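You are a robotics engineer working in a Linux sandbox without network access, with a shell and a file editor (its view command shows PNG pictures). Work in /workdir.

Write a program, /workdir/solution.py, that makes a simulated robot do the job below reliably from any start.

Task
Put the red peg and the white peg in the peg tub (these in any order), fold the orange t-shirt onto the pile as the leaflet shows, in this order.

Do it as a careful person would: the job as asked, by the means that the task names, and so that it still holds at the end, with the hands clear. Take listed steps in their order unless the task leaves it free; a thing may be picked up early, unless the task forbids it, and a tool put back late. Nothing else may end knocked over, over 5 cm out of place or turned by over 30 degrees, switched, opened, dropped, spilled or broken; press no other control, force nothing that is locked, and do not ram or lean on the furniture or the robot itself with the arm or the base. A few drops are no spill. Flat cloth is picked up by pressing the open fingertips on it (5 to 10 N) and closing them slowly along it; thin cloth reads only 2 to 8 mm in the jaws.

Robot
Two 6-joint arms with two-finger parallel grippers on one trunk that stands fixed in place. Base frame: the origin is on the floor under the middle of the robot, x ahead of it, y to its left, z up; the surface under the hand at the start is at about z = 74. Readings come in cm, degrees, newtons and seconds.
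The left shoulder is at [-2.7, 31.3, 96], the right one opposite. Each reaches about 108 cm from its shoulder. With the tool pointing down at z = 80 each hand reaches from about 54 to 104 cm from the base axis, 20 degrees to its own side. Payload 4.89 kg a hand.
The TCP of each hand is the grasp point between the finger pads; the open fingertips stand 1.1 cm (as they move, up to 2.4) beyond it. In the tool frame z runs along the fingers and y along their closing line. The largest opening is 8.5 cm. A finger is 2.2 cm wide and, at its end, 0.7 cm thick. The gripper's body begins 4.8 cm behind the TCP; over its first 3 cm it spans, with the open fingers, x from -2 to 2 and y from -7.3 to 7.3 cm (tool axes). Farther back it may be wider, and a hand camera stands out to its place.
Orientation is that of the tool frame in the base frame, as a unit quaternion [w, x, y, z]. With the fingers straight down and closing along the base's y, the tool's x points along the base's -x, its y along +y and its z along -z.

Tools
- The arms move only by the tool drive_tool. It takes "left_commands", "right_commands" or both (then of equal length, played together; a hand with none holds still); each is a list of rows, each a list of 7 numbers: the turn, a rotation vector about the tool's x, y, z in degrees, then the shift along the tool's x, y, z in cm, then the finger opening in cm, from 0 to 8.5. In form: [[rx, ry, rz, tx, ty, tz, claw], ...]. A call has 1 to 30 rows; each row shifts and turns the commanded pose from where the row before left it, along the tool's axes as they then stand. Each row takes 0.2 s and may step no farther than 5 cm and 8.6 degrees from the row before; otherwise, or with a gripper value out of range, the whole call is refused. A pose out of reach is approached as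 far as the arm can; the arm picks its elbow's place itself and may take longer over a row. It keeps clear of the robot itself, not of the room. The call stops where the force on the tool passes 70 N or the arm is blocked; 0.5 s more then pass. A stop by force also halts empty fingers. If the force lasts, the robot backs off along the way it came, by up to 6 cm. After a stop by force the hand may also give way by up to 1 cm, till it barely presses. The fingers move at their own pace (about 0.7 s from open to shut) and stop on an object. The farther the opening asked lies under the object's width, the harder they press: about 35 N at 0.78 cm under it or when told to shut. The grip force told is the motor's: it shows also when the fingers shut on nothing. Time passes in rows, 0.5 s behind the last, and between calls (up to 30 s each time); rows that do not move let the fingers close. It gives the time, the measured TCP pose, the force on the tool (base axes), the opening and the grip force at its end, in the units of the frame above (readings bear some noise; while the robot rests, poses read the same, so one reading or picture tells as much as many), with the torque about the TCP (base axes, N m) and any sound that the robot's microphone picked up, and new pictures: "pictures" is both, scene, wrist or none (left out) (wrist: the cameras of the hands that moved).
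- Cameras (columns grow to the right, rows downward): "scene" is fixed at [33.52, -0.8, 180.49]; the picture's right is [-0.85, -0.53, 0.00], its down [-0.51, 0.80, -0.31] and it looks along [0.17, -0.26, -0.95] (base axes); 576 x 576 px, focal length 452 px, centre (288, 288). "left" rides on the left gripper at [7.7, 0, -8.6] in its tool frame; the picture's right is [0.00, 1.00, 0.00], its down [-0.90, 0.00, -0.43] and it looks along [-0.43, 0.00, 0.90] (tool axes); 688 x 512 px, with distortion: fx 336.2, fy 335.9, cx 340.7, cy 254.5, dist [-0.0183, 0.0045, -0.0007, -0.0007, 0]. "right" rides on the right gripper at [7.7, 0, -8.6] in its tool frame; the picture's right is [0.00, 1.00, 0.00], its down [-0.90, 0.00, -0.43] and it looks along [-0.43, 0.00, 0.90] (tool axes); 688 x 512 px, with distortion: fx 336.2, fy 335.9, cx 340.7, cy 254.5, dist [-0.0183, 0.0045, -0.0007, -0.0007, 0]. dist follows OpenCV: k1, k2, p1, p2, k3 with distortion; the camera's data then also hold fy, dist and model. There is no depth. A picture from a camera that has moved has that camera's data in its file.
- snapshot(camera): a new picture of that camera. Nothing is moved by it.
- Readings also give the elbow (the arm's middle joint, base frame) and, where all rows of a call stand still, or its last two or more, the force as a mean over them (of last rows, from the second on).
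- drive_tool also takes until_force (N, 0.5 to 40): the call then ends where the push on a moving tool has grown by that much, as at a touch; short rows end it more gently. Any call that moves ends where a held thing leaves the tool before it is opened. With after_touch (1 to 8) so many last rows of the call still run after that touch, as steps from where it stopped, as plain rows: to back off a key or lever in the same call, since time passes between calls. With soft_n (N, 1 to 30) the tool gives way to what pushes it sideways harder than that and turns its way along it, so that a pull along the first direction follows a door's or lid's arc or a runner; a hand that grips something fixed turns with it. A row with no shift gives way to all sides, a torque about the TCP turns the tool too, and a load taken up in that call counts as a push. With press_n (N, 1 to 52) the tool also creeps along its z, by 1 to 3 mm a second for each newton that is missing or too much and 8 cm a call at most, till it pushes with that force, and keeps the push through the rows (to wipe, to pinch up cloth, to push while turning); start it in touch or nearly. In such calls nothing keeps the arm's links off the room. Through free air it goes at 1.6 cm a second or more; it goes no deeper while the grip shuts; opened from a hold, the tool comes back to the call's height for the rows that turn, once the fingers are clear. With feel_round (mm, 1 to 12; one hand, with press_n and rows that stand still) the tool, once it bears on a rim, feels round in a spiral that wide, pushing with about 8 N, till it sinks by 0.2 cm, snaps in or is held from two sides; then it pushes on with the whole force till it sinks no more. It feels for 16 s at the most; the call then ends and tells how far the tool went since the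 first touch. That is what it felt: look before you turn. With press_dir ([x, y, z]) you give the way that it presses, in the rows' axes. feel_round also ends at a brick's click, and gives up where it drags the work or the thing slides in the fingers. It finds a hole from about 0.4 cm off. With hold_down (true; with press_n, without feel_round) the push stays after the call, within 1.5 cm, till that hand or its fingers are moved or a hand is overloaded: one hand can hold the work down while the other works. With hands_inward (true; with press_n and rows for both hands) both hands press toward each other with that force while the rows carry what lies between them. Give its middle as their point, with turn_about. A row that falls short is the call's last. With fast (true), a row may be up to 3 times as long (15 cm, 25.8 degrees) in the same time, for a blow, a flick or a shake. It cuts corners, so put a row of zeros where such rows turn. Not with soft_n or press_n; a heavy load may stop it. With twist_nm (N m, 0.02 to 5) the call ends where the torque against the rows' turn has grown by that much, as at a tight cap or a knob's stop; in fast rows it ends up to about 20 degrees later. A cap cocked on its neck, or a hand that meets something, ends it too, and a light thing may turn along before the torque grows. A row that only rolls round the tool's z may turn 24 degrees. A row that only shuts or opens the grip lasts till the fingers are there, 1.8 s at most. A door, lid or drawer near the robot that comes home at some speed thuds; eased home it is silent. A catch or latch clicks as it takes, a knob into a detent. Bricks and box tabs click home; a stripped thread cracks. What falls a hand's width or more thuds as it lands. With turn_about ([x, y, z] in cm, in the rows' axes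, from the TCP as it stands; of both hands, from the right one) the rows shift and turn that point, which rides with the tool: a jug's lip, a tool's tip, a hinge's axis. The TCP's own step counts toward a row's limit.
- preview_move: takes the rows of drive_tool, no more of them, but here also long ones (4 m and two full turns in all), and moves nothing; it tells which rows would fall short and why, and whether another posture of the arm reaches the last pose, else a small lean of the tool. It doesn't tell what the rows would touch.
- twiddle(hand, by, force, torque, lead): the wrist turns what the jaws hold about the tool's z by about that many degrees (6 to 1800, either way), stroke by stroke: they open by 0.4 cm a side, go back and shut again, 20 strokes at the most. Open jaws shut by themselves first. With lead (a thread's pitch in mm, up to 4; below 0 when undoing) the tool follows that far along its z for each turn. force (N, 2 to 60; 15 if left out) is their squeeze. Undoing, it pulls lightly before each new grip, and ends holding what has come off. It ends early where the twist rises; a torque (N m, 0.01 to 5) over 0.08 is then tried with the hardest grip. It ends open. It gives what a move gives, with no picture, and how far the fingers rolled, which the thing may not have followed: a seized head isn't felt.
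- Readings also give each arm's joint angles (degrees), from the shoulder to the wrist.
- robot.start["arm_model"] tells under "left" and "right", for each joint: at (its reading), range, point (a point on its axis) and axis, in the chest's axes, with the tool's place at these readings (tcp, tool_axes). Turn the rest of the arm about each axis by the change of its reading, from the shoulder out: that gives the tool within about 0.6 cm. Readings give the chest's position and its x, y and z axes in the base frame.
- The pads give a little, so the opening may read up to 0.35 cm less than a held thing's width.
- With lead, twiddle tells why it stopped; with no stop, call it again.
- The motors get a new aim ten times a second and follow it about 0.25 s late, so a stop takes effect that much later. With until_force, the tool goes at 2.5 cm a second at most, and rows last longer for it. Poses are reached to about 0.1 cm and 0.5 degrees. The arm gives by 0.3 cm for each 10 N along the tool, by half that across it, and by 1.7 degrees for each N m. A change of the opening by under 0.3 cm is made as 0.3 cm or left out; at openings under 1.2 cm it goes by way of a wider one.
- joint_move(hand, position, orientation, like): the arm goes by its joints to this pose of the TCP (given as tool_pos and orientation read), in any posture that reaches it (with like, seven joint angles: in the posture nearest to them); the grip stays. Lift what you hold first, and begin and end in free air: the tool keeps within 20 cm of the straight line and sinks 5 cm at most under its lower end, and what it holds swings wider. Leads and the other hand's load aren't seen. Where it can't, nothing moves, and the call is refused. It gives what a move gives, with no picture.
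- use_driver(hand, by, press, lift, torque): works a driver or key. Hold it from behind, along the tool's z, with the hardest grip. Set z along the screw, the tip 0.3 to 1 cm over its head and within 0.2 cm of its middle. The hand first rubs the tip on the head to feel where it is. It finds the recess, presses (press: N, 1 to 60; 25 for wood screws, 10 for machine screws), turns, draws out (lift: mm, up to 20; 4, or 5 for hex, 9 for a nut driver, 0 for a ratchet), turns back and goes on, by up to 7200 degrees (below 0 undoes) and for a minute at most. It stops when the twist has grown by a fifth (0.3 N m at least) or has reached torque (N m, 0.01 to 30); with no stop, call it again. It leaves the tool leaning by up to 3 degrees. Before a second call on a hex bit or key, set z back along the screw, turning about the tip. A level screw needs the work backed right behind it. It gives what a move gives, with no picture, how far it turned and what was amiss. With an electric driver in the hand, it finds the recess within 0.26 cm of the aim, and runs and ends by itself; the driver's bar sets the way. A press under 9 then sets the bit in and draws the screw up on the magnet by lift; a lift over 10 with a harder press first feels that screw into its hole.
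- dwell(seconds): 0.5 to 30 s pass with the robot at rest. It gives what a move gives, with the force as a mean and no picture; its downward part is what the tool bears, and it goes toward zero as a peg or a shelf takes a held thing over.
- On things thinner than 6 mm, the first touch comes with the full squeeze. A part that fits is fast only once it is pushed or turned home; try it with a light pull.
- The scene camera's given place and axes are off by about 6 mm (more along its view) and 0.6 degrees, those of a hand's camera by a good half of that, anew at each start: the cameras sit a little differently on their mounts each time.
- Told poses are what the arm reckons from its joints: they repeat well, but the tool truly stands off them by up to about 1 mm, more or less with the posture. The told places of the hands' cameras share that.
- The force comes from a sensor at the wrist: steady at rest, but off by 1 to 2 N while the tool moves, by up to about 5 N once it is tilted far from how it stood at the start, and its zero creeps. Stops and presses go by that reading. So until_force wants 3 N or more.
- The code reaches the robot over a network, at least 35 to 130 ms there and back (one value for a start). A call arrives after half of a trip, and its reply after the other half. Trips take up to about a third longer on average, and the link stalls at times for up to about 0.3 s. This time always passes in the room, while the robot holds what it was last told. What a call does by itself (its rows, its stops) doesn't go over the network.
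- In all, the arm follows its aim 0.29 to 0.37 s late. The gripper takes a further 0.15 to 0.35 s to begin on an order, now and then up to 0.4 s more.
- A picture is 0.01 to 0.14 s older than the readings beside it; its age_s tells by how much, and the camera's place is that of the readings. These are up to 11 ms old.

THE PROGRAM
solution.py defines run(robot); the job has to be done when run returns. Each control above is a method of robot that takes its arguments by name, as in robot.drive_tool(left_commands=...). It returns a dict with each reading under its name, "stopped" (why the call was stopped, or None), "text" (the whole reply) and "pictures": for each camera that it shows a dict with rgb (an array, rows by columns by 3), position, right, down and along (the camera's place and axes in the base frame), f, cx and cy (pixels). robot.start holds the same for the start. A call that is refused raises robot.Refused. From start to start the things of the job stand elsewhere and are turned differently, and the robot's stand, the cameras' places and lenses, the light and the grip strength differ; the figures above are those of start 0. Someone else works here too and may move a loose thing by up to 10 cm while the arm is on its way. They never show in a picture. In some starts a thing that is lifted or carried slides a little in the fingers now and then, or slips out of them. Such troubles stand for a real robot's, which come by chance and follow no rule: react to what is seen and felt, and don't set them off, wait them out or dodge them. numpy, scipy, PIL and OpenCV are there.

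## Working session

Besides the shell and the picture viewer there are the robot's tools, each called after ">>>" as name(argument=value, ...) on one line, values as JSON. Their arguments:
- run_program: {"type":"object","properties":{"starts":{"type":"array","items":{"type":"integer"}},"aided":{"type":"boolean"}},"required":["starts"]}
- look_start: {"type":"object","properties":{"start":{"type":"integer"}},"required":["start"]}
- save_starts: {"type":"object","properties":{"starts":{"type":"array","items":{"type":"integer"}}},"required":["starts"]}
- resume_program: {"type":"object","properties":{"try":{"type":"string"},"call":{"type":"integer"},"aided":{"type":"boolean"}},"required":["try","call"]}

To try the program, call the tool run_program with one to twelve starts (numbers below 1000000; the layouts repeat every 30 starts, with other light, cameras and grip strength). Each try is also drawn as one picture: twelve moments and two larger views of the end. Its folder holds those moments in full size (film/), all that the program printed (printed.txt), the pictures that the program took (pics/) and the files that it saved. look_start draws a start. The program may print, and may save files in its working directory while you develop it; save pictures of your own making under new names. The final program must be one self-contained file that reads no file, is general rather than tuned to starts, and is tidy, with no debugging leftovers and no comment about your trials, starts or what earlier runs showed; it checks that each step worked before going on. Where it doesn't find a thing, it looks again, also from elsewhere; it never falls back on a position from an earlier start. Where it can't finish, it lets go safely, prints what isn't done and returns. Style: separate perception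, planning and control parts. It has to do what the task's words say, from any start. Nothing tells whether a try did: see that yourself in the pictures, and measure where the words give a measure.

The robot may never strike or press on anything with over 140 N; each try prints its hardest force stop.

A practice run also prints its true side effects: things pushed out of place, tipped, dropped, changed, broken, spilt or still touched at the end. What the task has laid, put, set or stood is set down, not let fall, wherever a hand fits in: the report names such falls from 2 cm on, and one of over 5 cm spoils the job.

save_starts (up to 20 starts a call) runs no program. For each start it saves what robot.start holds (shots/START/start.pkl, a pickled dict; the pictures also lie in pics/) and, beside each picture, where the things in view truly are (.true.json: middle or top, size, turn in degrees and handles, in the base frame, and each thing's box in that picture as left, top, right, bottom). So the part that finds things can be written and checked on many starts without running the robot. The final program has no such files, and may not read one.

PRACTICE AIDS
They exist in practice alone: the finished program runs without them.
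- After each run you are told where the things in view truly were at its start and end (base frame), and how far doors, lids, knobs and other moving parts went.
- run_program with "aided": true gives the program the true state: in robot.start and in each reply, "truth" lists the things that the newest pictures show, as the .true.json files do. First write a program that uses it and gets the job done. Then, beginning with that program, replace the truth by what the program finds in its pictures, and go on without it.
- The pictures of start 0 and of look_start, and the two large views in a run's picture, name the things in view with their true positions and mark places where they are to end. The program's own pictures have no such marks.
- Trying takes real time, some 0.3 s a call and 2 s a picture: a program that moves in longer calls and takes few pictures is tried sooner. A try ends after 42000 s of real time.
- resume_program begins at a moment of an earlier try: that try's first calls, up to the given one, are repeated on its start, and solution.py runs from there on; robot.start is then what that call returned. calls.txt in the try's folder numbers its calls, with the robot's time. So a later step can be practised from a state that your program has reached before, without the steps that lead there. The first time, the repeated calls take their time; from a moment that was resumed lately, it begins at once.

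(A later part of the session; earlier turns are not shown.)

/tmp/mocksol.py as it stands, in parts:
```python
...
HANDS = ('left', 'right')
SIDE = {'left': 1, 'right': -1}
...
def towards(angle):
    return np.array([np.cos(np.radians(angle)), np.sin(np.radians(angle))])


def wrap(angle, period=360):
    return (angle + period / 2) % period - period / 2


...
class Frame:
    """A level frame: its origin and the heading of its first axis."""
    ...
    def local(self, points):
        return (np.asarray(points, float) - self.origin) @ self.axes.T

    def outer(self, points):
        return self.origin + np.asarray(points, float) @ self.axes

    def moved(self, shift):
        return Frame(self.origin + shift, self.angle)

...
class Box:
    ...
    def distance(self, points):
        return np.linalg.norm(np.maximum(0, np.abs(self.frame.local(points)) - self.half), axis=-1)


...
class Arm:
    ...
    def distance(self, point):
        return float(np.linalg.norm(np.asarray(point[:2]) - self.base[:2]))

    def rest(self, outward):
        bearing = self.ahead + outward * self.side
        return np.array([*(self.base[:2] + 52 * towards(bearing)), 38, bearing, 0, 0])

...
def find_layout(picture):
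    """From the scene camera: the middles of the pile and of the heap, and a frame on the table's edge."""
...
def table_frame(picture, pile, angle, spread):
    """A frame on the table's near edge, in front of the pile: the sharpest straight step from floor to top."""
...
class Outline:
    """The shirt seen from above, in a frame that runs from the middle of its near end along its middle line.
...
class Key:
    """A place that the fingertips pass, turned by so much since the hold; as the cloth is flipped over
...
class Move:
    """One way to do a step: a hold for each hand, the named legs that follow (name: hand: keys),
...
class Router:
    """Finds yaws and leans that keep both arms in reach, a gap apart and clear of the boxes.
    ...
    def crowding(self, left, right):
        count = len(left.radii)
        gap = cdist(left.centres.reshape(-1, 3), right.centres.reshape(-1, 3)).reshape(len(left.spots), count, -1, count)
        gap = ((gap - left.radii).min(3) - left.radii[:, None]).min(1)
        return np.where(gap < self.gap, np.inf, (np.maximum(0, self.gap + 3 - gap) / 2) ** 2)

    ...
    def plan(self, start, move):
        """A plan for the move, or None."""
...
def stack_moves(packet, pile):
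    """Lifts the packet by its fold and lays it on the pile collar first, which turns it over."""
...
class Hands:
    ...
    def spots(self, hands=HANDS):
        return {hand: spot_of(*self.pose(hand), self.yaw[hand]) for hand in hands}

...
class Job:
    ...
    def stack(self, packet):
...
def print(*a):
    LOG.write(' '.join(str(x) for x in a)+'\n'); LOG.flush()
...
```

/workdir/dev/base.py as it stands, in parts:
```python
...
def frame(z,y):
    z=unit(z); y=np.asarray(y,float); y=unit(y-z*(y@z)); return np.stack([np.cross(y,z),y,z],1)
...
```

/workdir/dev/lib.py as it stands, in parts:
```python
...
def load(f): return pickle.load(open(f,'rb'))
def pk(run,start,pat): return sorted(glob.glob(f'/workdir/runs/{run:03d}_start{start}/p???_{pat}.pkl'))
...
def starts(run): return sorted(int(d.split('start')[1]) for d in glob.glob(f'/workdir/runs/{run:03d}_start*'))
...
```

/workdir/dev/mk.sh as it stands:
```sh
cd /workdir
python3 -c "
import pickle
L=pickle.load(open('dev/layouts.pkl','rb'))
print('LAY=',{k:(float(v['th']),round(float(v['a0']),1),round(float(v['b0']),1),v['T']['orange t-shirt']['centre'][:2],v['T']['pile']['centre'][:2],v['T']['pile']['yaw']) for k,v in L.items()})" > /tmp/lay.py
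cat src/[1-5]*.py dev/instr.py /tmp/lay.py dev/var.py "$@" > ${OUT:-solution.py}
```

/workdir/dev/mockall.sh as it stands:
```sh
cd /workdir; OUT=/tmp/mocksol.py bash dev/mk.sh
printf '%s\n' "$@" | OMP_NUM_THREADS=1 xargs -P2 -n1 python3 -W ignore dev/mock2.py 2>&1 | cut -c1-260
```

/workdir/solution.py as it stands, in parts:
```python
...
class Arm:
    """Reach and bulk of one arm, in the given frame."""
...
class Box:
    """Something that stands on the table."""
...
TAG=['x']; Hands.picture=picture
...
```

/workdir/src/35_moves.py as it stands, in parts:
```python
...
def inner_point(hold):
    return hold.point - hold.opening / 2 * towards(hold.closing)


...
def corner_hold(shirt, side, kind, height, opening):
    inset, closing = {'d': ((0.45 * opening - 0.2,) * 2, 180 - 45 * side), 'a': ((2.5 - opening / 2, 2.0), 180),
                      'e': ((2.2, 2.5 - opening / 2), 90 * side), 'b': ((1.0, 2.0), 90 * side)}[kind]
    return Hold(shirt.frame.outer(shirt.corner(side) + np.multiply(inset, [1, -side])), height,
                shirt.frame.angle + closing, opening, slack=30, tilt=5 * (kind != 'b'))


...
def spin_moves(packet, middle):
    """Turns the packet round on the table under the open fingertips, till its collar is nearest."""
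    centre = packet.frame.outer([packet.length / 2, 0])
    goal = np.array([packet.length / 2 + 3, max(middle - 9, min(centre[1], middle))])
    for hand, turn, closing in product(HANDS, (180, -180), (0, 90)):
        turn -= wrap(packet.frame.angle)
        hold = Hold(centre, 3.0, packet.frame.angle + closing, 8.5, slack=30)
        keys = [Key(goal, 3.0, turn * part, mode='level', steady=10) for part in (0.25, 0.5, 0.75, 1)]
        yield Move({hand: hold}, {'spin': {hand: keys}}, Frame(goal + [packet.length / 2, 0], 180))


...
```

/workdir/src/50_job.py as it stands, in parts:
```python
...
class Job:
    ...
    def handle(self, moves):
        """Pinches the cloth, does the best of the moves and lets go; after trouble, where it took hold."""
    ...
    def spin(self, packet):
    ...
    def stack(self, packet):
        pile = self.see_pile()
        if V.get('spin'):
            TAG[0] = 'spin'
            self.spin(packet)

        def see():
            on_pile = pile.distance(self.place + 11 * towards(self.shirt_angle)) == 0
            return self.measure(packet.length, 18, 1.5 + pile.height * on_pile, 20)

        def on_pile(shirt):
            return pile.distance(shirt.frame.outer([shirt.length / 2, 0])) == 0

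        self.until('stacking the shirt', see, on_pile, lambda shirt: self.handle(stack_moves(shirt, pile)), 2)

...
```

```bash
cd /workdir; grep -v "picture\|left \[\|right \[" /tmp/mock/2/log.txt | sed 's/real=[0-9]* //; s/ F=\[[^]]*\]//g' | cut -c1-200 | tail -n +28
```

```text
  t=37.8 n=2   r:[40.1, -7.5, 10.2, 68.3, 1.5, 3.7] w=2.7
  t=39.4 n=5   l:[-56.6, 26.4, 38.0, 84.5, -0.0, 0.0] w=8.5 r:[41.4, -8.2, 23.1, 60.2, 4.0, 6.9] w=8.5
  t=41.2 n=6   l:[-56.6, 26.4, 38.0, 84.5, -0.0, 0.0] w=8.5 r:[15.2, -10.2, 34.7, 76.5, 0.0, -0.0] w=8.5
PILE [15.2, -10.2] 5.1 [23.3, 19.3] true
  t=45.4 n=18   l:[4.2, 13.5, 41.8, 30.6, 6.9, 4.1] w=8.5 r:[49.1, -81.2, 38.0, 4.5, -0.0, 0.0] w=8.5
  t=50.2 n=21   l:[-56.6, 26.4, 38.0, 84.5, 0.0, 0.0] w=8.5 r:[8.6, -0.6, 36.7, 82.4, 3.2, 23.8] w=8.5
   plan s1 2.5 cost 35.9 pen 11 {'l': [6.6, 26.6, 212.4], 'r': [16.2, 9.9, 212.4]} 2.5s
  t=53.8 n=15   l:[6.6, 26.6, 14.0, 122.4, 2.1, -3.4] w=4.0 r:[16.2, 9.9, 14.0, 122.4, -15.0, 23.6] w=4.0
  t=55.4 n=5   l:[6.6, 26.6, 1.0, 122.4, 2.1, -3.4] w=4.0 r:[16.2, 9.9, 1.0, 122.4, -15.0, 23.6] w=4.0
  t=57.0 n=5 {'press_n': 7}  l:[6.6, 26.6, 1.0, 122.4, 2.1, -3.4] w=0.4 r:[16.2, 9.9, 1.0, 122.4, -15.0, 23.6] w=0.4
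  t=59.6 n=10   l:[3.0, 40.3, 38.0, 90.0, 23.1, 23.5] w=0.4 r:[3.0, 6.3, 38.0, 90.0, 11.2, 26.8] w=0.4
  t=60.6 n=2 {'until_force': 3.5}  l:[3.0, 45.8, 38.0, 90.0, 22.2, 24.4] w=0.4 r:[3.0, 0.8, 38.0, 90.0, 11.3, 26.8] w=0.4
  t=64.2 n=15   l:[17.0, 42.8, 1.5, 90.0, 35.5, 17.8] w=0.4 r:[17.0, 3.8, 1.5, 90.0, 2.4, 10.7] w=0.4
  t=65.2 n=2   l:[17.0, 42.8, 1.5, 90.0, 35.5, 17.8] w=3.6 r:[17.0, 3.8, 1.5, 90.0, 2.4, 10.7] w=3.6
  t=66.2 n=2   l:[17.0, 42.8, 8.5, 90.0, 35.5, 17.8] w=3.6 r:[17.0, 3.8, 8.5, 90.0, 2.4, 10.7] w=3.6
  t=71.6 n=24   l:[-9.0, 10.9, 56.9, 34.6, 13.2, 9.1] w=8.5 r:[49.1, -81.2, 38.0, 4.5, -0.0, -0.0] w=3.6
  t=72.8 n=3   l:[-5.0, 8.0, 53.7, 30.5, 20.7, 12.2] w=8.5 r:[49.1, -81.2, 38.0, 4.5, 0.0, -0.0] w=3.6
   plan s2 2.5 cost 107.5 pen 10 {'l': [1.9, 36.5, 180.4], 'r': [2.1, 10.1, 180.4]} 3.8s
  t=78.8 n=27   l:[1.9, 36.5, 6.7, 90.4, -0.0, 4.0] w=2.2 r:[2.1, 10.0, 6.7, 90.4, -0.1, 16.0] w=2.2
  t=79.8 n=2   l:[1.9, 36.5, 0.7, 90.4, -0.0, 4.0] w=2.2 r:[2.1, 10.0, 0.7, 90.4, -0.1, 16.0] w=2.2
  t=81.4 n=5 {'press_n': 7}  l:[1.9, 36.5, 0.7, 90.4, -0.0, 4.0] w=0.4 r:[2.1, 10.0, 0.7, 90.4, -0.1, 16.0] w=0.4
  t=84.6 n=13   l:[2.0, 39.3, 44.0, 90.0, 23.1, 23.5] w=0.4 r:[2.0, 11.3, 44.0, 90.0, 2.2, 43.9] w=0.4
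  t=87.0 n=9   l:[-10.0, 39.3, 44.0, 90.0, 38.3, 32.7] w=0.4 r:[-10.0, 11.3, 44.0, 90.0, 5.8, 50.1] w=0.4
  t=89.0 n=7 {'fast': True}  l:[7.0, 39.3, 13.0, 90.0, 40.0, 37.7] w=0.4 r:[7.0, 11.3, 13.0, 90.0, -4.5, 50.2] w=0.4
  t=90.6 n=5   l:[1.8, 39.3, 1.2, 90.0, 15.4, 15.7] w=0.4 r:[1.8, 11.3, 1.2, 90.0, 1.0, 22.0] w=0.4
  t=91.6 n=2   l:[1.8, 39.3, 1.2, 90.0, 15.4, 15.7] w=3.6 r:[1.8, 11.3, 1.2, 90.0, 1.0, 22.0] w=3.6
  t=92.6 n=2   l:[1.8, 39.3, 8.2, 90.0, 15.4, 15.7] w=3.6 r:[1.8, 11.3, 8.2, 90.0, 1.0, 22.0] w=3.6
  t=98.6 n=27   l:[-4.9, 9.5, 53.7, 31.6, 20.4, 12.6] w=8.5 r:[49.1, -81.2, 38.0, 4.5, 0.0, -0.0] w=3.6
  t=99.6 n=2   l:[-2.7, 10.5, 51.6, 31.3, 20.5, 12.5] w=8.5 r:[49.1, -81.2, 38.0, 4.5, -0.0, 0.0] w=3.6
MEAS s3 [0.6, 25.4] -0.0 len 42.2 
   plan s3 2.5 cost 31.8 pen 12.9 {'l': [2.8, 10.2, 270.0], 'r': [32.8, 2.9, 270.0]} 4.9s
  t=105.0 n=24   l:[2.8, 10.2, 6.7, -0.0, 0.0, 5.0] w=3.4 r:[32.8, 2.9, 6.7, -0.0, 24.0, 5.0] w=3.4
  t=106.0 n=2   l:[2.8, 10.2, 0.7, -0.0, 0.0, 5.0] w=3.4 r:[32.8, 2.9, 0.7, -0.0, 24.0, 5.0] w=3.4
  t=107.6 n=5 {'press_n': 7}  l:[2.8, 10.2, 0.7, -0.0, 0.0, 5.0] w=0.4 r:[32.8, 2.9, 0.7, -0.0, 24.0, 5.0] w=0.4
  t=110.8 n=13   l:[2.8, 6.6, 1.6, -0.0, -0.7, -11.0] w=0.4 r:[32.8, 13.8, 2.0, -0.0, 14.9, 41.4] w=0.4
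  t=111.8 n=2   l:[2.8, 6.6, 1.6, -0.0, -0.7, -11.0] w=3.6 r:[32.8, 13.8, 2.0, -0.0, 14.9, 41.4] w=3.6
  t=112.8 n=2   l:[2.8, 6.6, 8.6, -0.0, -0.7, -11.0] w=3.6 r:[32.8, 13.8, 9.0, -0.0, 14.9, 41.4] w=3.6
  t=118.6 n=26   l:[1.9, 3.4, 56.6, 24.4, 14.6, 6.6] w=8.5 r:[49.1, -81.2, 38.0, 4.5, -0.0, -0.0] w=3.6
MEAS s3 [0.4, 12.5] -0.0 len 42.2 
  t=119.6 n=2   l:[1.6, 3.4, 56.6, 24.5, 14.6, 6.6] w=8.5 r:[49.1, -81.2, 38.0, 4.5, -0.0, -0.0] w=3.6
MEAS s3 [0.5, 12.5] 0.0 len 42.2 
   plan s3 2.5 cost 41.7 pen 40 {'l': [2.7, 27.5, 90.0]} 1.6s
  t=123.2 n=15   l:[2.7, 27.5, 6.7, -0.0, -0.0, -5.0] w=3.4 r:[49.1, -81.2, 38.0, 4.5, -0.0, 0.0] w=3.6
  t=124.2 n=2   l:[2.7, 27.5, 0.7, 0.0, -0.0, -5.0] w=3.4
  t=125.8 n=5 {'press_n': 7}  l:[2.7, 27.5, 0.7, 0.0, -0.0, -5.0] w=0.4
  t=127.6 n=6   l:[2.7, 18.6, 1.6, 0.0, -0.8, 11.0] w=0.4
  t=128.6 n=2   l:[2.7, 18.6, 1.6, 0.0, -0.8, 11.0] w=3.6
  t=129.6 n=2   l:[2.7, 18.6, 8.6, 0.0, -0.8, 11.0] w=3.6
  t=132.6 n=12   l:[1.7, 3.4, 56.6, 24.5, 14.6, 6.6] w=8.5 r:[49.1, -81.2, 38.0, 4.5, 0.0, 0.0] w=3.6
MEAS s3 [0.4, 12.5] 0.0 len 42.2 
   plan s3 2.5 cost 43.6 pen 24 {'l': [26.6, 30.3, 90.0]} 0.7s
  t=136.2 n=15   l:[26.6, 30.3, 6.7, 15.0, 43.8, 6.7] w=3.4 r:[49.1, -81.2, 38.0, 4.5, -0.0, -0.0] w=3.6
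  t=137.2 n=2   l:[26.6, 30.3, 0.7, 15.0, 43.8, 6.7] w=3.4
  t=138.8 n=5 {'press_n': 7}  l:[26.6, 30.3, 0.7, 15.0, 43.8, 6.7] w=0.4
  t=141.0 n=8   l:[26.6, 15.8, 2.0, -15.0, 19.9, 9.3] w=0.4
  t=142.0 n=2   l:[26.6, 15.8, 2.0, -15.0, 19.9, 9.3] w=3.6
  t=143.0 n=2   l:[26.6, 15.8, 9.0, -15.0, 19.9, 9.3] w=3.6
  t=146.6 n=15   l:[1.6, 3.4, 56.6, 24.5, 14.6, 6.6] w=8.5 r:[49.1, -81.2, 38.0, 4.5, -0.0, -0.0] w=3.6
MEAS s3 [0.3, 12.5] 0.0 len 42.2 
  t=147.6 n=2   l:[-0.7, 4.4, 50.1, 26.1, 14.4, 7.0] w=8.5 r:[49.1, -81.2, 38.0, 4.5, -0.0, 0.0] w=3.6
MEAS s4 [0.3, 12.4] -0.0 len 41.6 
   plan s4 2.5 cost 20.0 pen 6 {'l': [1.4, 20.4, 135.0], 'r': [1.6, 4.4, 225.0]} 3.9s
  t=153.6 n=27   l:[1.4, 20.4, 7.0, 45.0, 0.7, -6.4] w=3.4 r:[1.6, 4.4, 7.0, 135.0, 0.7, 6.4] w=3.4
  t=154.6 n=2   l:[1.4, 20.4, 1.0, 45.0, 0.7, -6.4] w=3.4 r:[1.6, 4.4, 1.0, 135.0, 0.7, 6.4] w=3.4
  t=156.2 n=5 {'press_n': 7}  l:[1.4, 20.4, 1.0, 45.0, 0.7, -6.4] w=0.4 r:[1.6, 4.4, 1.0, 135.0, 0.7, 6.4] w=0.4
  t=160.4 n=18   l:[28.6, 19.1, 2.6, 135.0, 28.9, 3.6] w=0.4 r:[28.4, 5.6, 2.6, 45.0, -3.7, 18.7] w=0.4
  t=161.4 n=2   l:[28.6, 19.1, 2.6, 135.0, 28.9, 3.6] w=3.6 r:[28.4, 5.6, 2.6, 45.0, -3.7, 18.7] w=3.6
  t=162.4 n=2   l:[28.6, 19.1, 9.6, 135.0, 28.9, 3.6] w=3.6 r:[28.4, 5.6, 9.6, 45.0, -3.7, 18.7] w=3.6
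  t=168.2 n=26   l:[6.2, 3.0, 45.8, 22.7, 22.1, 9.3] w=8.5 r:[49.1, -81.2, 38.0, 4.5, 0.0, 0.0] w=3.6
MEAS s4 [13.1, 12.4] -0.2 len 22.6 
  t=172.4 n=18   l:[-56.6, 26.4, 38.0, 84.5, 0.0, 0.0] w=8.5 r:[15.2, -10.2, 34.7, 76.5, 0.0, 0.0] w=8.5
PILE [15.2, -10.2] 5.1 [23.3, 19.3] true
   plan spin 2.5 cost 2.8 pen 0.0 {'l': [24.4, 12.4, 89.8]} 1.2s
  t=177.8 n=24   l:[24.4, 12.4, 9.0, -0.2, 12.0, -0.0] w=8.5 r:[49.1, -81.2, 38.0, 4.5, -0.0, 0.0] w=8.5
  t=178.8 n=2   l:[24.4, 12.4, 3.0, -0.2, 12.0, -0.0] w=8.5
  t=179.8 n=2 {'press_n': 4}  l:[24.4, 12.4, 3.0, -0.2, 12.0, -0.0] w=8.5
  t=185.2 n=24 {'press_n': 4}  l:[14.3, 16.3, 3.0, -180.0, -4.0, 0.0] w=8.5
  t=186.2 n=2   l:[14.3, 16.3, 3.0, 180.0, -4.0, 0.0] w=8.5
  t=187.2 n=2   l:[14.3, 16.3, 10.0, 180.0, -4.0, -0.0] w=8.5
  t=191.6 n=19   l:[8.9, 13.3, 37.4, 28.8, 7.0, 3.8] w=8.5 r:[49.1, -81.2, 38.0, 4.5, -0.0, 0.0] w=8.5
MEAS s5 [25.5, 16.3] 180.0 len 22.4 
   plan s5 2.5 cost 43.7 pen 0 {'l': [24.9, 23.9, 360.0], 'r': [24.9, 8.7, 360.0]} 9.8s
  t=197.4 n=26   l:[24.9, 23.9, 7.4, -110.0, 7.9, 35.4] w=3.8 r:[24.9, 8.7, 7.4, 90.0, -5.0, 32.0] w=3.8
  t=198.4 n=2   l:[24.9, 23.9, 1.4, -110.0, 7.9, 35.4] w=3.8 r:[24.9, 8.7, 1.4, 90.0, -5.0, 32.0] w=3.8
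  t=200.0 n=5 {'press_n': 7}  l:[24.9, 23.9, 1.4, -110.0, 7.9, 35.4] w=0.4 r:[24.9, 8.7, 1.4, 90.0, -5.0, 32.0] w=0.4
  t=201.8 n=6   l:[16.0, 23.9, 26.9, -90.0, 18.6, 11.8] w=0.4 r:[16.0, 8.7, 26.9, 90.0, -4.0, 28.8] w=0.4
  t=206.6 n=21   l:[5.9, -3.4, 6.4, -64.9, 31.4, 10.2] w=0.4 r:[7.2, -18.5, 6.4, 95.1, 20.5, 8.1] w=0.4
  t=207.6 n=2   l:[5.9, -3.4, 6.4, -64.9, 31.4, 10.2] w=3.6 r:[7.2, -18.5, 6.4, 95.1, 20.5, 8.1] w=3.6
  t=208.6 n=2   l:[5.9, -3.4, 13.4, -64.9, 31.4, 10.2] w=3.6 r:[7.2, -18.5, 13.4, 95.1, 20.5, 8.1] w=3.6
  t=213.4 n=21   l:[-56.6, 26.4, 38.0, 84.5, -0.0, -0.0] w=3.6 r:[13.9, -16.2, 41.6, 76.5, 1.9, 7.8] w=8.5
MEAS s5 [4.0, -11.1] 4.9 len 22.7 
  t=217.6 n=18   l:[-56.6, 26.4, 38.0, 84.5, -0.0, 0.0] w=3.6 r:[49.1, -81.2, 38.0, 4.5, -0.0, 0.0] w=8.5
END
```

```bash
cd /workdir; cat > dev/var.py <<'E'
VAR={4:dict(up='d',tr='d'),
     0:dict(up='a',spin=1,tr='a',scoop=1),
     20:dict(up='e',spin=1,tr='d'),
     17:dict(up='d',mirror=0,tr='a'),
     6:dict(up='b',tr='d',trmirror=0,scoop=1,lean=40),
     10:dict(up='d',arc=11,spin=1,tr='a',press=6),
     13:dict(up='a',spin=1,tr='d',trmirror=0,scoop=1),
     12:dict(up='e',tr='a',lean=0),
     2:dict(up='d',spin=1,tr='a'),
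     25:dict(up='a',spin=1,tr='b',scoop=1),
     1:dict(up='e',tr='d'),
     29:dict(up='d',arc=7,spin=1,tr='e',press=3)}
E
time bash dev/mockall.sh 4 0 20 17 6 10 13 12 2 25 1 29
```

```text
Still running in the background as job /tmp/bash_jobs.1000/31c0b2409271 (pid 5028).
```

```bash
cd /workdir; cat > /tmp/a.py <<'E'
from lib import *
L=load('/workdir/dev/layouts.pkl')
import time
for run in (8,9):
  for s in starts(run):
    for f in pk(run,s,'survey_scene')+pk(run,s,'over_*'):
        p=load(f); F=Frame(*p['frame'])
        if 'scene' in f:
            q=dict(p)
            for ax in ('right','down','along'): q[ax]=np.append(Frame(0,F.angle).outer(p[ax][:2]),p[ax][2])
            q['position']=np.append(F.outer(p['position'][:2]),p['position'][2])
            t=time.time(); r=find_layout(q)
            if r: print(run,s,'pile',F.local(r[0]).round(1),'heap',F.local(r[1]).round(1),'frame',F.local(r[2].origin).round(1),round(r[2].angle-F.angle,1),round(time.time()-t,1),end=' | '); pile=F.local(r[0])
            else: print(run,s,None)
        else:
            g=table_frame(p,pile,0,4); print(g and (g.origin.round(1),g.angle),end='')
    print()
E
dev/py /tmp/a.py
```

```text
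8 0 pile [15.5 -8.5] heap [11.  33.3] frame [-0.2  1.5] 0.0 0.3 | 
8 4 pile [ 17.3 -10.4] heap [12.9 21.9] frame [-0.3 -0.4] 0.2 0.3 | 
8 6 pile [17.3 -9.1] heap [15.8 27.9] frame [0.5 0.7] 0.8 0.3 | 
8 8 pile [ 16.9 -10. ] heap [15.9 23.2] frame [-0.5  0. ] -0.2 0.2 | 
8 12 pile [15.5 -9.9] heap [12.6 31. ] frame [-0.4  0.1] 0.0 0.3 | 
8 14 pile [ 16.6 -11.3] heap [16.  19.8] frame [-0.1 -1.3] 0.0 0.2 | 
8 16 pile [ 16.7 -10.4] heap [16.4 33.2] frame [-0.4 -0.4] 0.0 0.2 | 
8 17 pile [ 15.9 -10.3] heap [16.4 27.8] frame [-0.4 -0.4] 0.2 0.2 | 
8 19 pile [ 16.9 -10.7] heap [15.5 20. ] frame [ 0.  -0.6] -0.2 0.2 | 
8 22 pile [17.7 -9. ] heap [14.9 28.7] frame [0.5 0.9] 0.5 0.2 | 
8 24 pile [16.8 -8.6] heap [15.5 25. ] frame [0.1 1.4] 0.2 0.2 | 
8 28 pile [16.8 -9. ] heap [13.3 26.1] frame [0.3 0.9] 0.2 0.2 | 
9 0 pile [15.5 -8.5] heap [11.  33.3] frame [-0.2  1.5] 0.0 0.2 | (array([0. , 1.5]), np.float64(0.0))
9 4 pile [ 17.3 -10.4] heap [12.9 21.9] frame [-0.3 -0.4] 0.2 0.2 | (array([-1. , -0.4]), np.float64(0.0))
9 6 pile [17.3 -9.1] heap [15.8 27.9] frame [0.5 0.7] 0.8 0.2 | (array([-0. ,  0.8]), np.float64(0.5))
9 8 pile [ 17. -10.] heap [15.9 23.2] frame [-0.5  0. ] -0.2 0.2 | (array([-1.6, -0.2]), np.float64(0.5))
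9 12 pile [15.5 -9.9] heap [12.6 31. ] frame [-0.4  0.1] 0.0 0.2 | (array([-1.8, -0.2]), np.float64(1.0))
9 14 pile [ 16.6 -11.3] heap [16.  19.8] frame [-0.1 -1.3] 0.0 0.2 | (array([ 0.5, -1.3]), np.float64(0.0))
9 16 pile [ 16.7 -10.4] heap [16.4 33.2] frame [-0.4 -0.4] 0.0 0.2 | (array([-0.7, -0.2]), np.float64(-0.5))
9 17 pile [ 15.9 -10.3] heap [16.5 27.8] frame [-0.4 -0.4] 0.2 0.2 | (array([ 0. , -0.3]), np.float64(0.0))
9 19 pile [ 16.9 -10.7] heap [15.5 20. ] frame [ 0.  -0.6] -0.2 0.2 | (array([ 0.3, -0.5]), np.float64(-0.5))
9 22 pile [17.7 -9. ] heap [14.9 28.7] frame [0.5 0.9] 0.5 0.2 | (array([-1.6,  0.7]), np.float64(1.0))
9 24 pile [16.8 -8.6] heap [15.5 25. ] frame [0.1 1.4] 0.2 0.1 | (array([2.1, 1.4]), np.float64(0.0))
9 28 pile [16.8 -9. ] heap [13.3 26.1] frame [0.3 0.9] 0.2 0.2 | (array([0.3, 0.7]), np.float64(1.0))
```

```bash
cat /tmp/bash_jobs.1000/31c0b2409271/stdout /tmp/bash_jobs.1000/31c0b2409271/stderr
```

```text
0 t 212 cpu 37 peg:0.5 peg:2.1 s1:2.8 s2:5.9 s3:4.2 s3:3.0 s4:7.3 spin:0.2 s5:17.8(20.0s)
4 t 202 cpu 158 peg:0.4 peg:5.3 s1:0.5 s2:0.4 s3:2.9 s3:4.9 s4:5.0 s5:44.8(139.3s)
20 t 219 cpu 125 peg:0.3 peg:0.2 s1:2.1 s2:15.9 s3:75.7/12(82.5s) s3:3.2 s4:9.6 spin:0.8 s5:53.9/11.0(23.9s)
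6 t 214 cpu 127 peg:3.9 peg:1.9 s1:1.2 s2:0.9 s3:5.7 s3:7.4 s4:19.8(12.3s) s5:44.0(98.9s)
10 t 197 cpu 27 peg:16.5/6.2 s1:5.5 s2:19.6/10 s3:13.6 s3:13.9 s4:15.5/6 spin:0.3 s5:13.4
13 t 205 cpu 21 peg:10.9/6.2 peg:5.6 s1:0.6 s2:11.7 s3:4.9 s3:4.5 s4:5.7 spin:2.9 s5:14.3
17 t 200 cpu 265 peg:0.3 peg:0.2 s1:2.6 s2:14.8 s3:4.0 s3:47.3/40(21.8s) s3:1.5 s4:13.9 s5:NONE(54.1s) s5:NONE(54.6s) s5:NONE(54.8s) s5:NONE(61.0s) 
     stacking the shirt: it is out of reach 
     stacking the shirt: it is out of reach 
     TROUBLE going on after stacking the shirt
2 t 218 cpu 44 peg:0.2 peg:0.2 s1:35.9/11 s2:107.5/10 s3:31.8/12.9 s3:41.7/40 s3:43.6/24 s4:20.0/6 spin:2.8 s5:43.7(12.1s)
  layout 25 stacking the shirt t 210.4 gap [0.7 5.  5. ] [(np.float64(75.1), -31), (np.float64(79.3), 118)]
25 t 229 cpu 49 peg:0.1 peg:0.2 s1:79.1/60 s1:22.8/4 s2:72.7/10 s3:19.4/12.8 s3:41.7/40 s3:35.8/12 s4:15.0 spin:8.0 s5:30.2(20.7s)
12 t 173 cpu 213 peg:1.7 peg:0.7 s1:3.8 s2:13.6/4 s3:6.6 s3:8.5 s4:5.4 s5:NONE(50.8s) s5:NONE(48.3s) s5:NONE(47.5s) s5:NONE(47.4s) 
     stacking the shirt: it is out of reach 
     stacking the shirt: it is out of reach 
     TROUBLE going on after stacking the shirt
29 t 210 cpu 56 peg:0.1 peg:0.2 s1:8.3 s2:29.7/10 s3:15.6/12.8 s3:41.7/40(23.4s) s3:6.8 s4:9.4 spin:2.1 s5:8.7(9.4s)
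1 t 179 cpu 130 peg:0.1 peg:0.1 s1:19.5 s2:43.5/10 s3:17.2/12.8 s3:41.7/40(15.6s) s3:9.7 s4:10.1 s5:NONE(22.4s) s5:NONE(24.1s) s5:NONE(22.0s) s5:NONE(21.3s) 
     stacking the shirt: it is out of reach 
     stacking the shirt: it is out of reach 
     TROUBLE going on after stacking the shirt

real	10m48.017s
user	18m55.659s
sys	1m14.926s
```

```bash
cd /workdir; python3 - <<'E'
p='src/35_moves.py'; s=open(p).read()
s+='''

def turn_moves(packet, middle, ahead):
    """Lifts the packet by its fold, turns it by a quarter and lays it back on the table."""
    holds = {hand: corner_hold(packet, SIDE[hand], V.get('tr', 'd'), 1.4, 3.8) for hand in HANDS}
    start = packet.frame.local([inner_point(holds[hand]) for hand in HANDS])
    inset, span = start[:, 0].mean(), start[0, 1] - start[1, 1]
    hanging = packet.length - inset
    top = packet.frame.outer([inset + 7, 0])
    for angle, aside in product((ahead + 90, ahead - 90), (0, 8)):
        goal, turn = Frame(np.array([17, middle - aside]), angle), wrap(angle - packet.frame.angle)
        path = [(14, hanging + 4.3), (12.5, hanging - 1.7), (4, hanging - 7), (-4, 6), (inset - packet.length / 2, 2.2)]
        legs = {'lift': {}, 'lay': {}}
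        for hand in HANDS:
            out = SIDE[hand] * span / 2
            rise = [Key(packet.frame.outer([inset + 2, out]), 10), Key(packet.frame.outer([inset + 7, out]), hanging + 5)]
            for part in np.linspace(0, 1, 6)[1:]:
                line = Frame(top + part * (goal.outer([12, 0]) - top), packet.frame.angle + part * turn)
                rise.append(Key(line.outer([0, out]), hanging + 5, part * turn))
            legs['lift'][hand] = rise
            legs['lay'][hand] = [Key(goal.outer([along, out]), height, turn) for along, height in path]
        yield Move(holds, legs, goal.moved(-packet.length / 2 * towards(angle)), aside / 4)
'''
s=s.replace("product(HANDS, (180, -180), (0, 90))","product(HANDS, (180, -180), V.get('spinclose', (0, 90)))")
open(p,'w').write(s)
p='src/50_job.py'; s=open(p).read()
s=s.replace('''        if V.get('spin'):
            TAG[0] = 'spin'
            self.spin(packet)
''','''        if V.get('spin') == 1:
            TAG[0] = 'spin'
            self.spin(packet)
        if V.get('spin') == 2:
            TAG[0] = 'spin'
            self.handle(turn_moves(packet, self.middle, self.arms['left'].ahead))
''')
open(p,'w').write(s)
E
cat > dev/var.py <<'E'
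VAR={4:dict(up='d',tr='d'),
     0:dict(up='a',spin=1,tr='a',scoop=1,spinclose=(0,)),
     20:dict(up='e',spin=1,tr='d',spinclose=(90,)),
     17:dict(up='d',mirror=0,spin=2,tr='a'),
     6:dict(up='b',spin=1,tr='d',trmirror=0,scoop=1,lean=40,press=2.5,spinclose=(0,)),
     10:dict(up='d',arc=11,spin=1,tr='a',press=7,spinclose=(0,)),
     13:dict(up='a',spin=1,tr='d',trmirror=0,scoop=1,spinclose=(90,),press=7),
     12:dict(up='e',spin=2,tr='d',trmirror=0,lean=0),
     2:dict(up='d',spin=1,tr='a'),
     25:dict(up='a',spin=1,tr='b',scoop=1),
     1:dict(up='e',spin=2,tr='a'),
     29:dict(up='d',arc=7,spin=1,tr='e',press=3)}
E
time bash dev/mockall.sh 17 12 1 6
```

```text
12 t 194 cpu 34 peg:1.7 peg:0.7 s1:3.8 s2:13.6/4 s3:6.6 s3:8.5 s4:5.4 spin:8.4 s5:NONE s5:NONE s5:NONE s5:NONE 
     stacking the shirt: it is out of reach 
     stacking the shirt: it is out of reach 
     TROUBLE going on after stacking the shirt
17 t 219 cpu 118 peg:0.3 peg:0.2 s1:2.6 s2:14.8 s3:4.0 s3:47.3/40(23.5s) s3:1.5 s4:13.9 spin:7.3 s5:NONE(17.1s) s5:NONE(17.1s) s5:NONE(16.3s) s5:NONE(16.4s) 
     stacking the shirt: it is out of reach 
     stacking the shirt: it is out of reach 
     TROUBLE going on after stacking the shirt
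1 t 199 cpu 99 peg:0.1 peg:0.1 s1:19.5 s2:43.5/10 s3:17.2/12.8 s3:41.7/40(15.5s) s3:9.7 s4:10.1 spin:14.3/2.0(15.5s) s5:NONE(11.3s) s5:NONE(11.3s) s5:NONE(11.4s) s5:NONE(11.8s) 
     stacking the shirt: it is out of reach 
     stacking the shirt: it is out of reach 
     TROUBLE going on after stacking the shirt
6 t 219 cpu 32 peg:3.9 peg:1.9 s1:1.2 s2:0.9 s3:5.7 s3:7.4 s4:19.8(13.1s) spin:0.3 s5:10.9
real	2m30.067s
user	4m22.231s
sys	0m17.016s
```

```bash
cd /workdir; grep -v "picture\|left \[\|right \[" /tmp/mock/12/log.txt | sed 's/real=[0-9]* //; s/ F=\[[^]]*\]//g' | cut -c1-200 | tail -n 26 | head -16
cat > /tmp/a.py <<'E'
from lib import *
V={'tr':'d','trmirror':0}
L=load('/workdir/dev/layouts.pkl'); l=L[12]; F=Frame(l['u']*l['a0']+l['v']*l['b0'],l['th'])
arms={h:Arm(h,F) for h in HANDS}
pile=Box(Frame(np.array([13.,-10]),6),np.array([11.45,9.45]),4.2)
g=np.stack(np.meshgrid(np.arange(0,22.5,.2),np.arange(-9.6,9.6,.2)),-1).reshape(-1,2)
for ang in (90,-90):
  P=Outline(Frame(np.array([17,25.]),ang).outer(g-[11,0]),ang,20)
  R=Router(arms,[pile],2.5,40); start={h:a.rest(40) for h,a in arms.items()}
  old=Router.together
  def tg(s,left,right):
      bad=[k for k in range(1,len(left)) if not np.isfinite(s.crowding(left[k],right[k])).any()]
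      print('  bad',bad,'of',len(left),[(left[k].spots[0,:4].round().tolist(),right[k].spots[0,:4].round().tolist()) for k in bad[:1]]); return old(s,left,right)
  Router.together=tg
  m=next(stack_moves(P,pile)); p=R.plan(start,m); print(ang,p and p.cost); Router.together=old
E
dev/py /tmp/a.py
```

```text
  t=163.8 n=15   l:[-6.7, 78.8, 38.0, 40.5, -0.0, -0.0] w=8.5 r:[18.1, -7.4, 32.0, 26.4, -9.0, -4.4] w=8.5
PILE [13.3, -9.8] 5.1 [23.3, 19.3] true
   plan spin 2.5 cost 8.4 pen 0.0 {'l': [22.4, 33.9, 134.4], 'r': [22.2, 17.5, 224.4]} 7.5s
  t=168.2 n=19   l:[22.4, 33.9, 7.4, 44.4, 0.6, -6.4] w=3.8 r:[22.2, 17.5, 7.4, 134.4, 3.6, 3.5] w=3.8
  t=169.2 n=2   l:[22.4, 33.9, 1.4, 44.4, 0.6, -6.4] w=3.8 r:[22.2, 17.5, 1.4, 134.4, 3.6, 3.5] w=3.8
  t=170.8 n=5 {'press_n': 7}  l:[22.4, 33.9, 1.4, 44.4, 0.6, -6.4] w=0.4 r:[22.2, 17.5, 1.4, 134.4, 3.6, 3.5] w=0.4
  t=175.6 n=21   l:[24.0, 13.7, 24.9, -44.5, -10.0, 4.5] w=0.4 r:[10.3, 13.6, 24.9, 45.5, 10.5, -3.2] w=0.4
  t=178.6 n=12   l:[23.8, 34.3, 2.2, -44.5, -10.9, 1.7] w=0.4 r:[10.1, 34.1, 2.2, 45.5, 10.9, -1.4] w=0.4
  t=179.6 n=2   l:[23.8, 34.3, 2.2, -44.5, -10.9, 1.7] w=3.6 r:[10.1, 34.1, 2.2, 45.5, 10.9, -1.4] w=3.6
  t=180.6 n=2   l:[23.8, 34.3, 9.2, -44.5, -10.9, 1.7] w=3.6 r:[10.1, 34.1, 9.2, 45.5, 10.9, -1.4] w=3.6
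  t=187.2 n=30   l:[22.2, 26.5, 32.5, -19.1, -0.0, 0.0] w=8.5 r:[-3.4, -60.0, 35.8, -31.1, 0.0, 0.0] w=3.6
  t=188.4 n=3   l:[22.1, 24.1, 34.3, -17.0, -9.6, 2.9] w=8.5 r:[-5.4, -72.1, 38.0, -39.5, 0.0, 0.0] w=3.6
MEAS s5 [16.9, 37.1] -89.8 len 22.4 
   plan s5 2.5 NONE 1.4s
   plan s5 4.0 NONE 1.3s
stacking the shirt: it is out of reachTraceback (most recent call last):
  File "/tmp/a.py", line 15, in <module>
    m=next(stack_moves(P,pile)); p=R.plan(start,m); print(ang,p and p.cost); Router.together=old
  File "src", line 878, in stack_moves
NameError: name 'V' is not defined
```

```bash
cd /workdir; python3 - <<'E'
p='src/35_moves.py'; s=open(p).read()
s=s.replace("def turn_moves(packet, middle, ahead):","def turn_moves(packet, middle, arms):")
s=s.replace("product((ahead + 90, ahead - 90), (0, 8)):","product(arms['left'].ahead + np.array([90, -90]), (0, 8)):")
s=s.replace("goal.moved(-packet.length / 2 * towards(angle)), aside / 4)","goal.moved(-packet.length / 2 * towards(angle)),\n                   aside / 4 + 3 * max(0, *(arms[hand].distance(goal.outer([-10, -7 * SIDE[hand]])) - 80 for hand in HANDS)))")
open(p,'w').write(s)
p='src/50_job.py'; s=open(p).read()
s=s.replace("self.arms['left'].ahead))","self.arms))")
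open(p,'w').write(s)
E
time bash dev/mockall.sh 17 12 1;  grep -v "picture\|left \[\|right \[" /tmp/mock/17/log.txt | sed 's/real=[0-9]* //; s/ F=\[[^]]*\]//g' | cut -c1-200 | tail -n 26 | head -16
```

```text
12 t 215 cpu 42 peg:1.7 peg:0.7 s1:3.8 s2:13.6/4 s3:6.6 s3:8.5 s4:5.4 spin:19.4/2.0(12.5s) s5:8.1
17 t 242 cpu 65 peg:0.3 peg:0.2 s1:2.6 s2:14.8 s3:4.0 s3:47.3/40(23.4s) s3:1.5 s4:13.9 spin:9.0/2.0 s5:9.9(18.2s)
1 t 221 cpu 62 peg:0.1 peg:0.1 s1:19.5 s2:43.5/10 s3:17.2/12.8 s3:41.7/40(15.3s) s3:9.7 s4:10.1 spin:58.4/32.2 s5:14.9(20.3s)
  t=186.8 n=27   l:[41.3, 26.4, 49.0, -7.2, -9.9, 1.3] w=8.5 r:[19.7, -83.3, 38.0, -40.0, -0.0, 0.0] w=3.6
MEAS s4 [20.6, 27.1] 0.0 len 22.6 
  t=191.0 n=18   l:[19.7, 67.6, 38.0, 40.0, 0.0, -0.0] w=8.5 r:[17.8, -5.6, 32.0, 49.4, -6.5, -7.6] w=8.5
PILE [14.4, -9.7] 2.9 [23.3, 19.3] true
   plan spin 2.5 cost 9.0 pen 2.0 {'l': [21.2, 34.7, 180.0], 'r': [21.2, 19.5, 180.0]} 2.2s
  t=194.8 n=16   l:[21.2, 34.6, 7.4, -90.0, 5.0, -0.0] w=3.8 r:[21.2, 19.5, 7.4, 90.0, 5.0, 4.0] w=3.8
  t=195.8 n=2   l:[21.2, 34.6, 1.4, -90.0, 5.0, 0.0] w=3.8 r:[21.2, 19.5, 1.4, 90.0, 5.0, 4.0] w=3.8
  t=197.4 n=5 {'press_n': 7}  l:[21.2, 34.6, 1.4, -90.0, 5.0, 0.0] w=0.4 r:[21.2, 19.5, 1.4, 90.0, 5.0, 4.0] w=0.4
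  t=202.2 n=21   l:[9.4, 31.1, 25.1, 0.0, -6.5, -8.9] w=0.4 r:[24.6, 31.1, 25.1, 180.0, -0.4, 19.0] w=0.4
  t=205.4 n=13   l:[9.4, 10.3, 2.2, 0.0, -0.0, -0.0] w=0.4 r:[24.6, 10.3, 2.2, 180.0, -4.4, 10.1] w=0.4
  t=206.4 n=2   l:[9.4, 10.3, 2.2, 0.0, -0.0, -0.0] w=3.6 r:[24.6, 10.3, 2.2, 180.0, -4.4, 10.1] w=3.6
  t=207.4 n=2   l:[9.4, 10.3, 9.2, 0.0, -0.0, -0.0] w=3.6 r:[24.6, 10.3, 9.2, 180.0, -4.4, 10.1] w=3.6
  t=214.0 n=30   l:[21.9, 17.1, 34.3, -22.1, -9.3, 3.8] w=8.5 r:[19.7, -83.3, 38.0, 320.0, 0.0, 0.0] w=3.6
MEAS s5 [17.0, 7.9] 90.0 len 22.4 
   plan s5 2.5 cost 9.9 pen 0 {'l': [24.6, 8.5, 270.0], 'r': [9.4, 8.5, 270.0]} 18.2s
  t=220.4 n=29   l:[24.6, 8.5, 7.4, 0.0, -8.0, 5.0] w=3.8 r:[9.4, 8.5, 7.4, -0.0, 12.0, 5.0] w=3.8
real	1m44.701s
user	2m36.973s
sys	0m10.665s
```

```bash
cd /workdir; bash dev/mk.sh; python3 -c "import ast;ast.parse(open('solution.py').read())"; wc -l solution.py; mkdir -p old/src_010; cp src/*.py dev/var.py dev/instr.py old/src_010
```

```text
1506 solution.py
```

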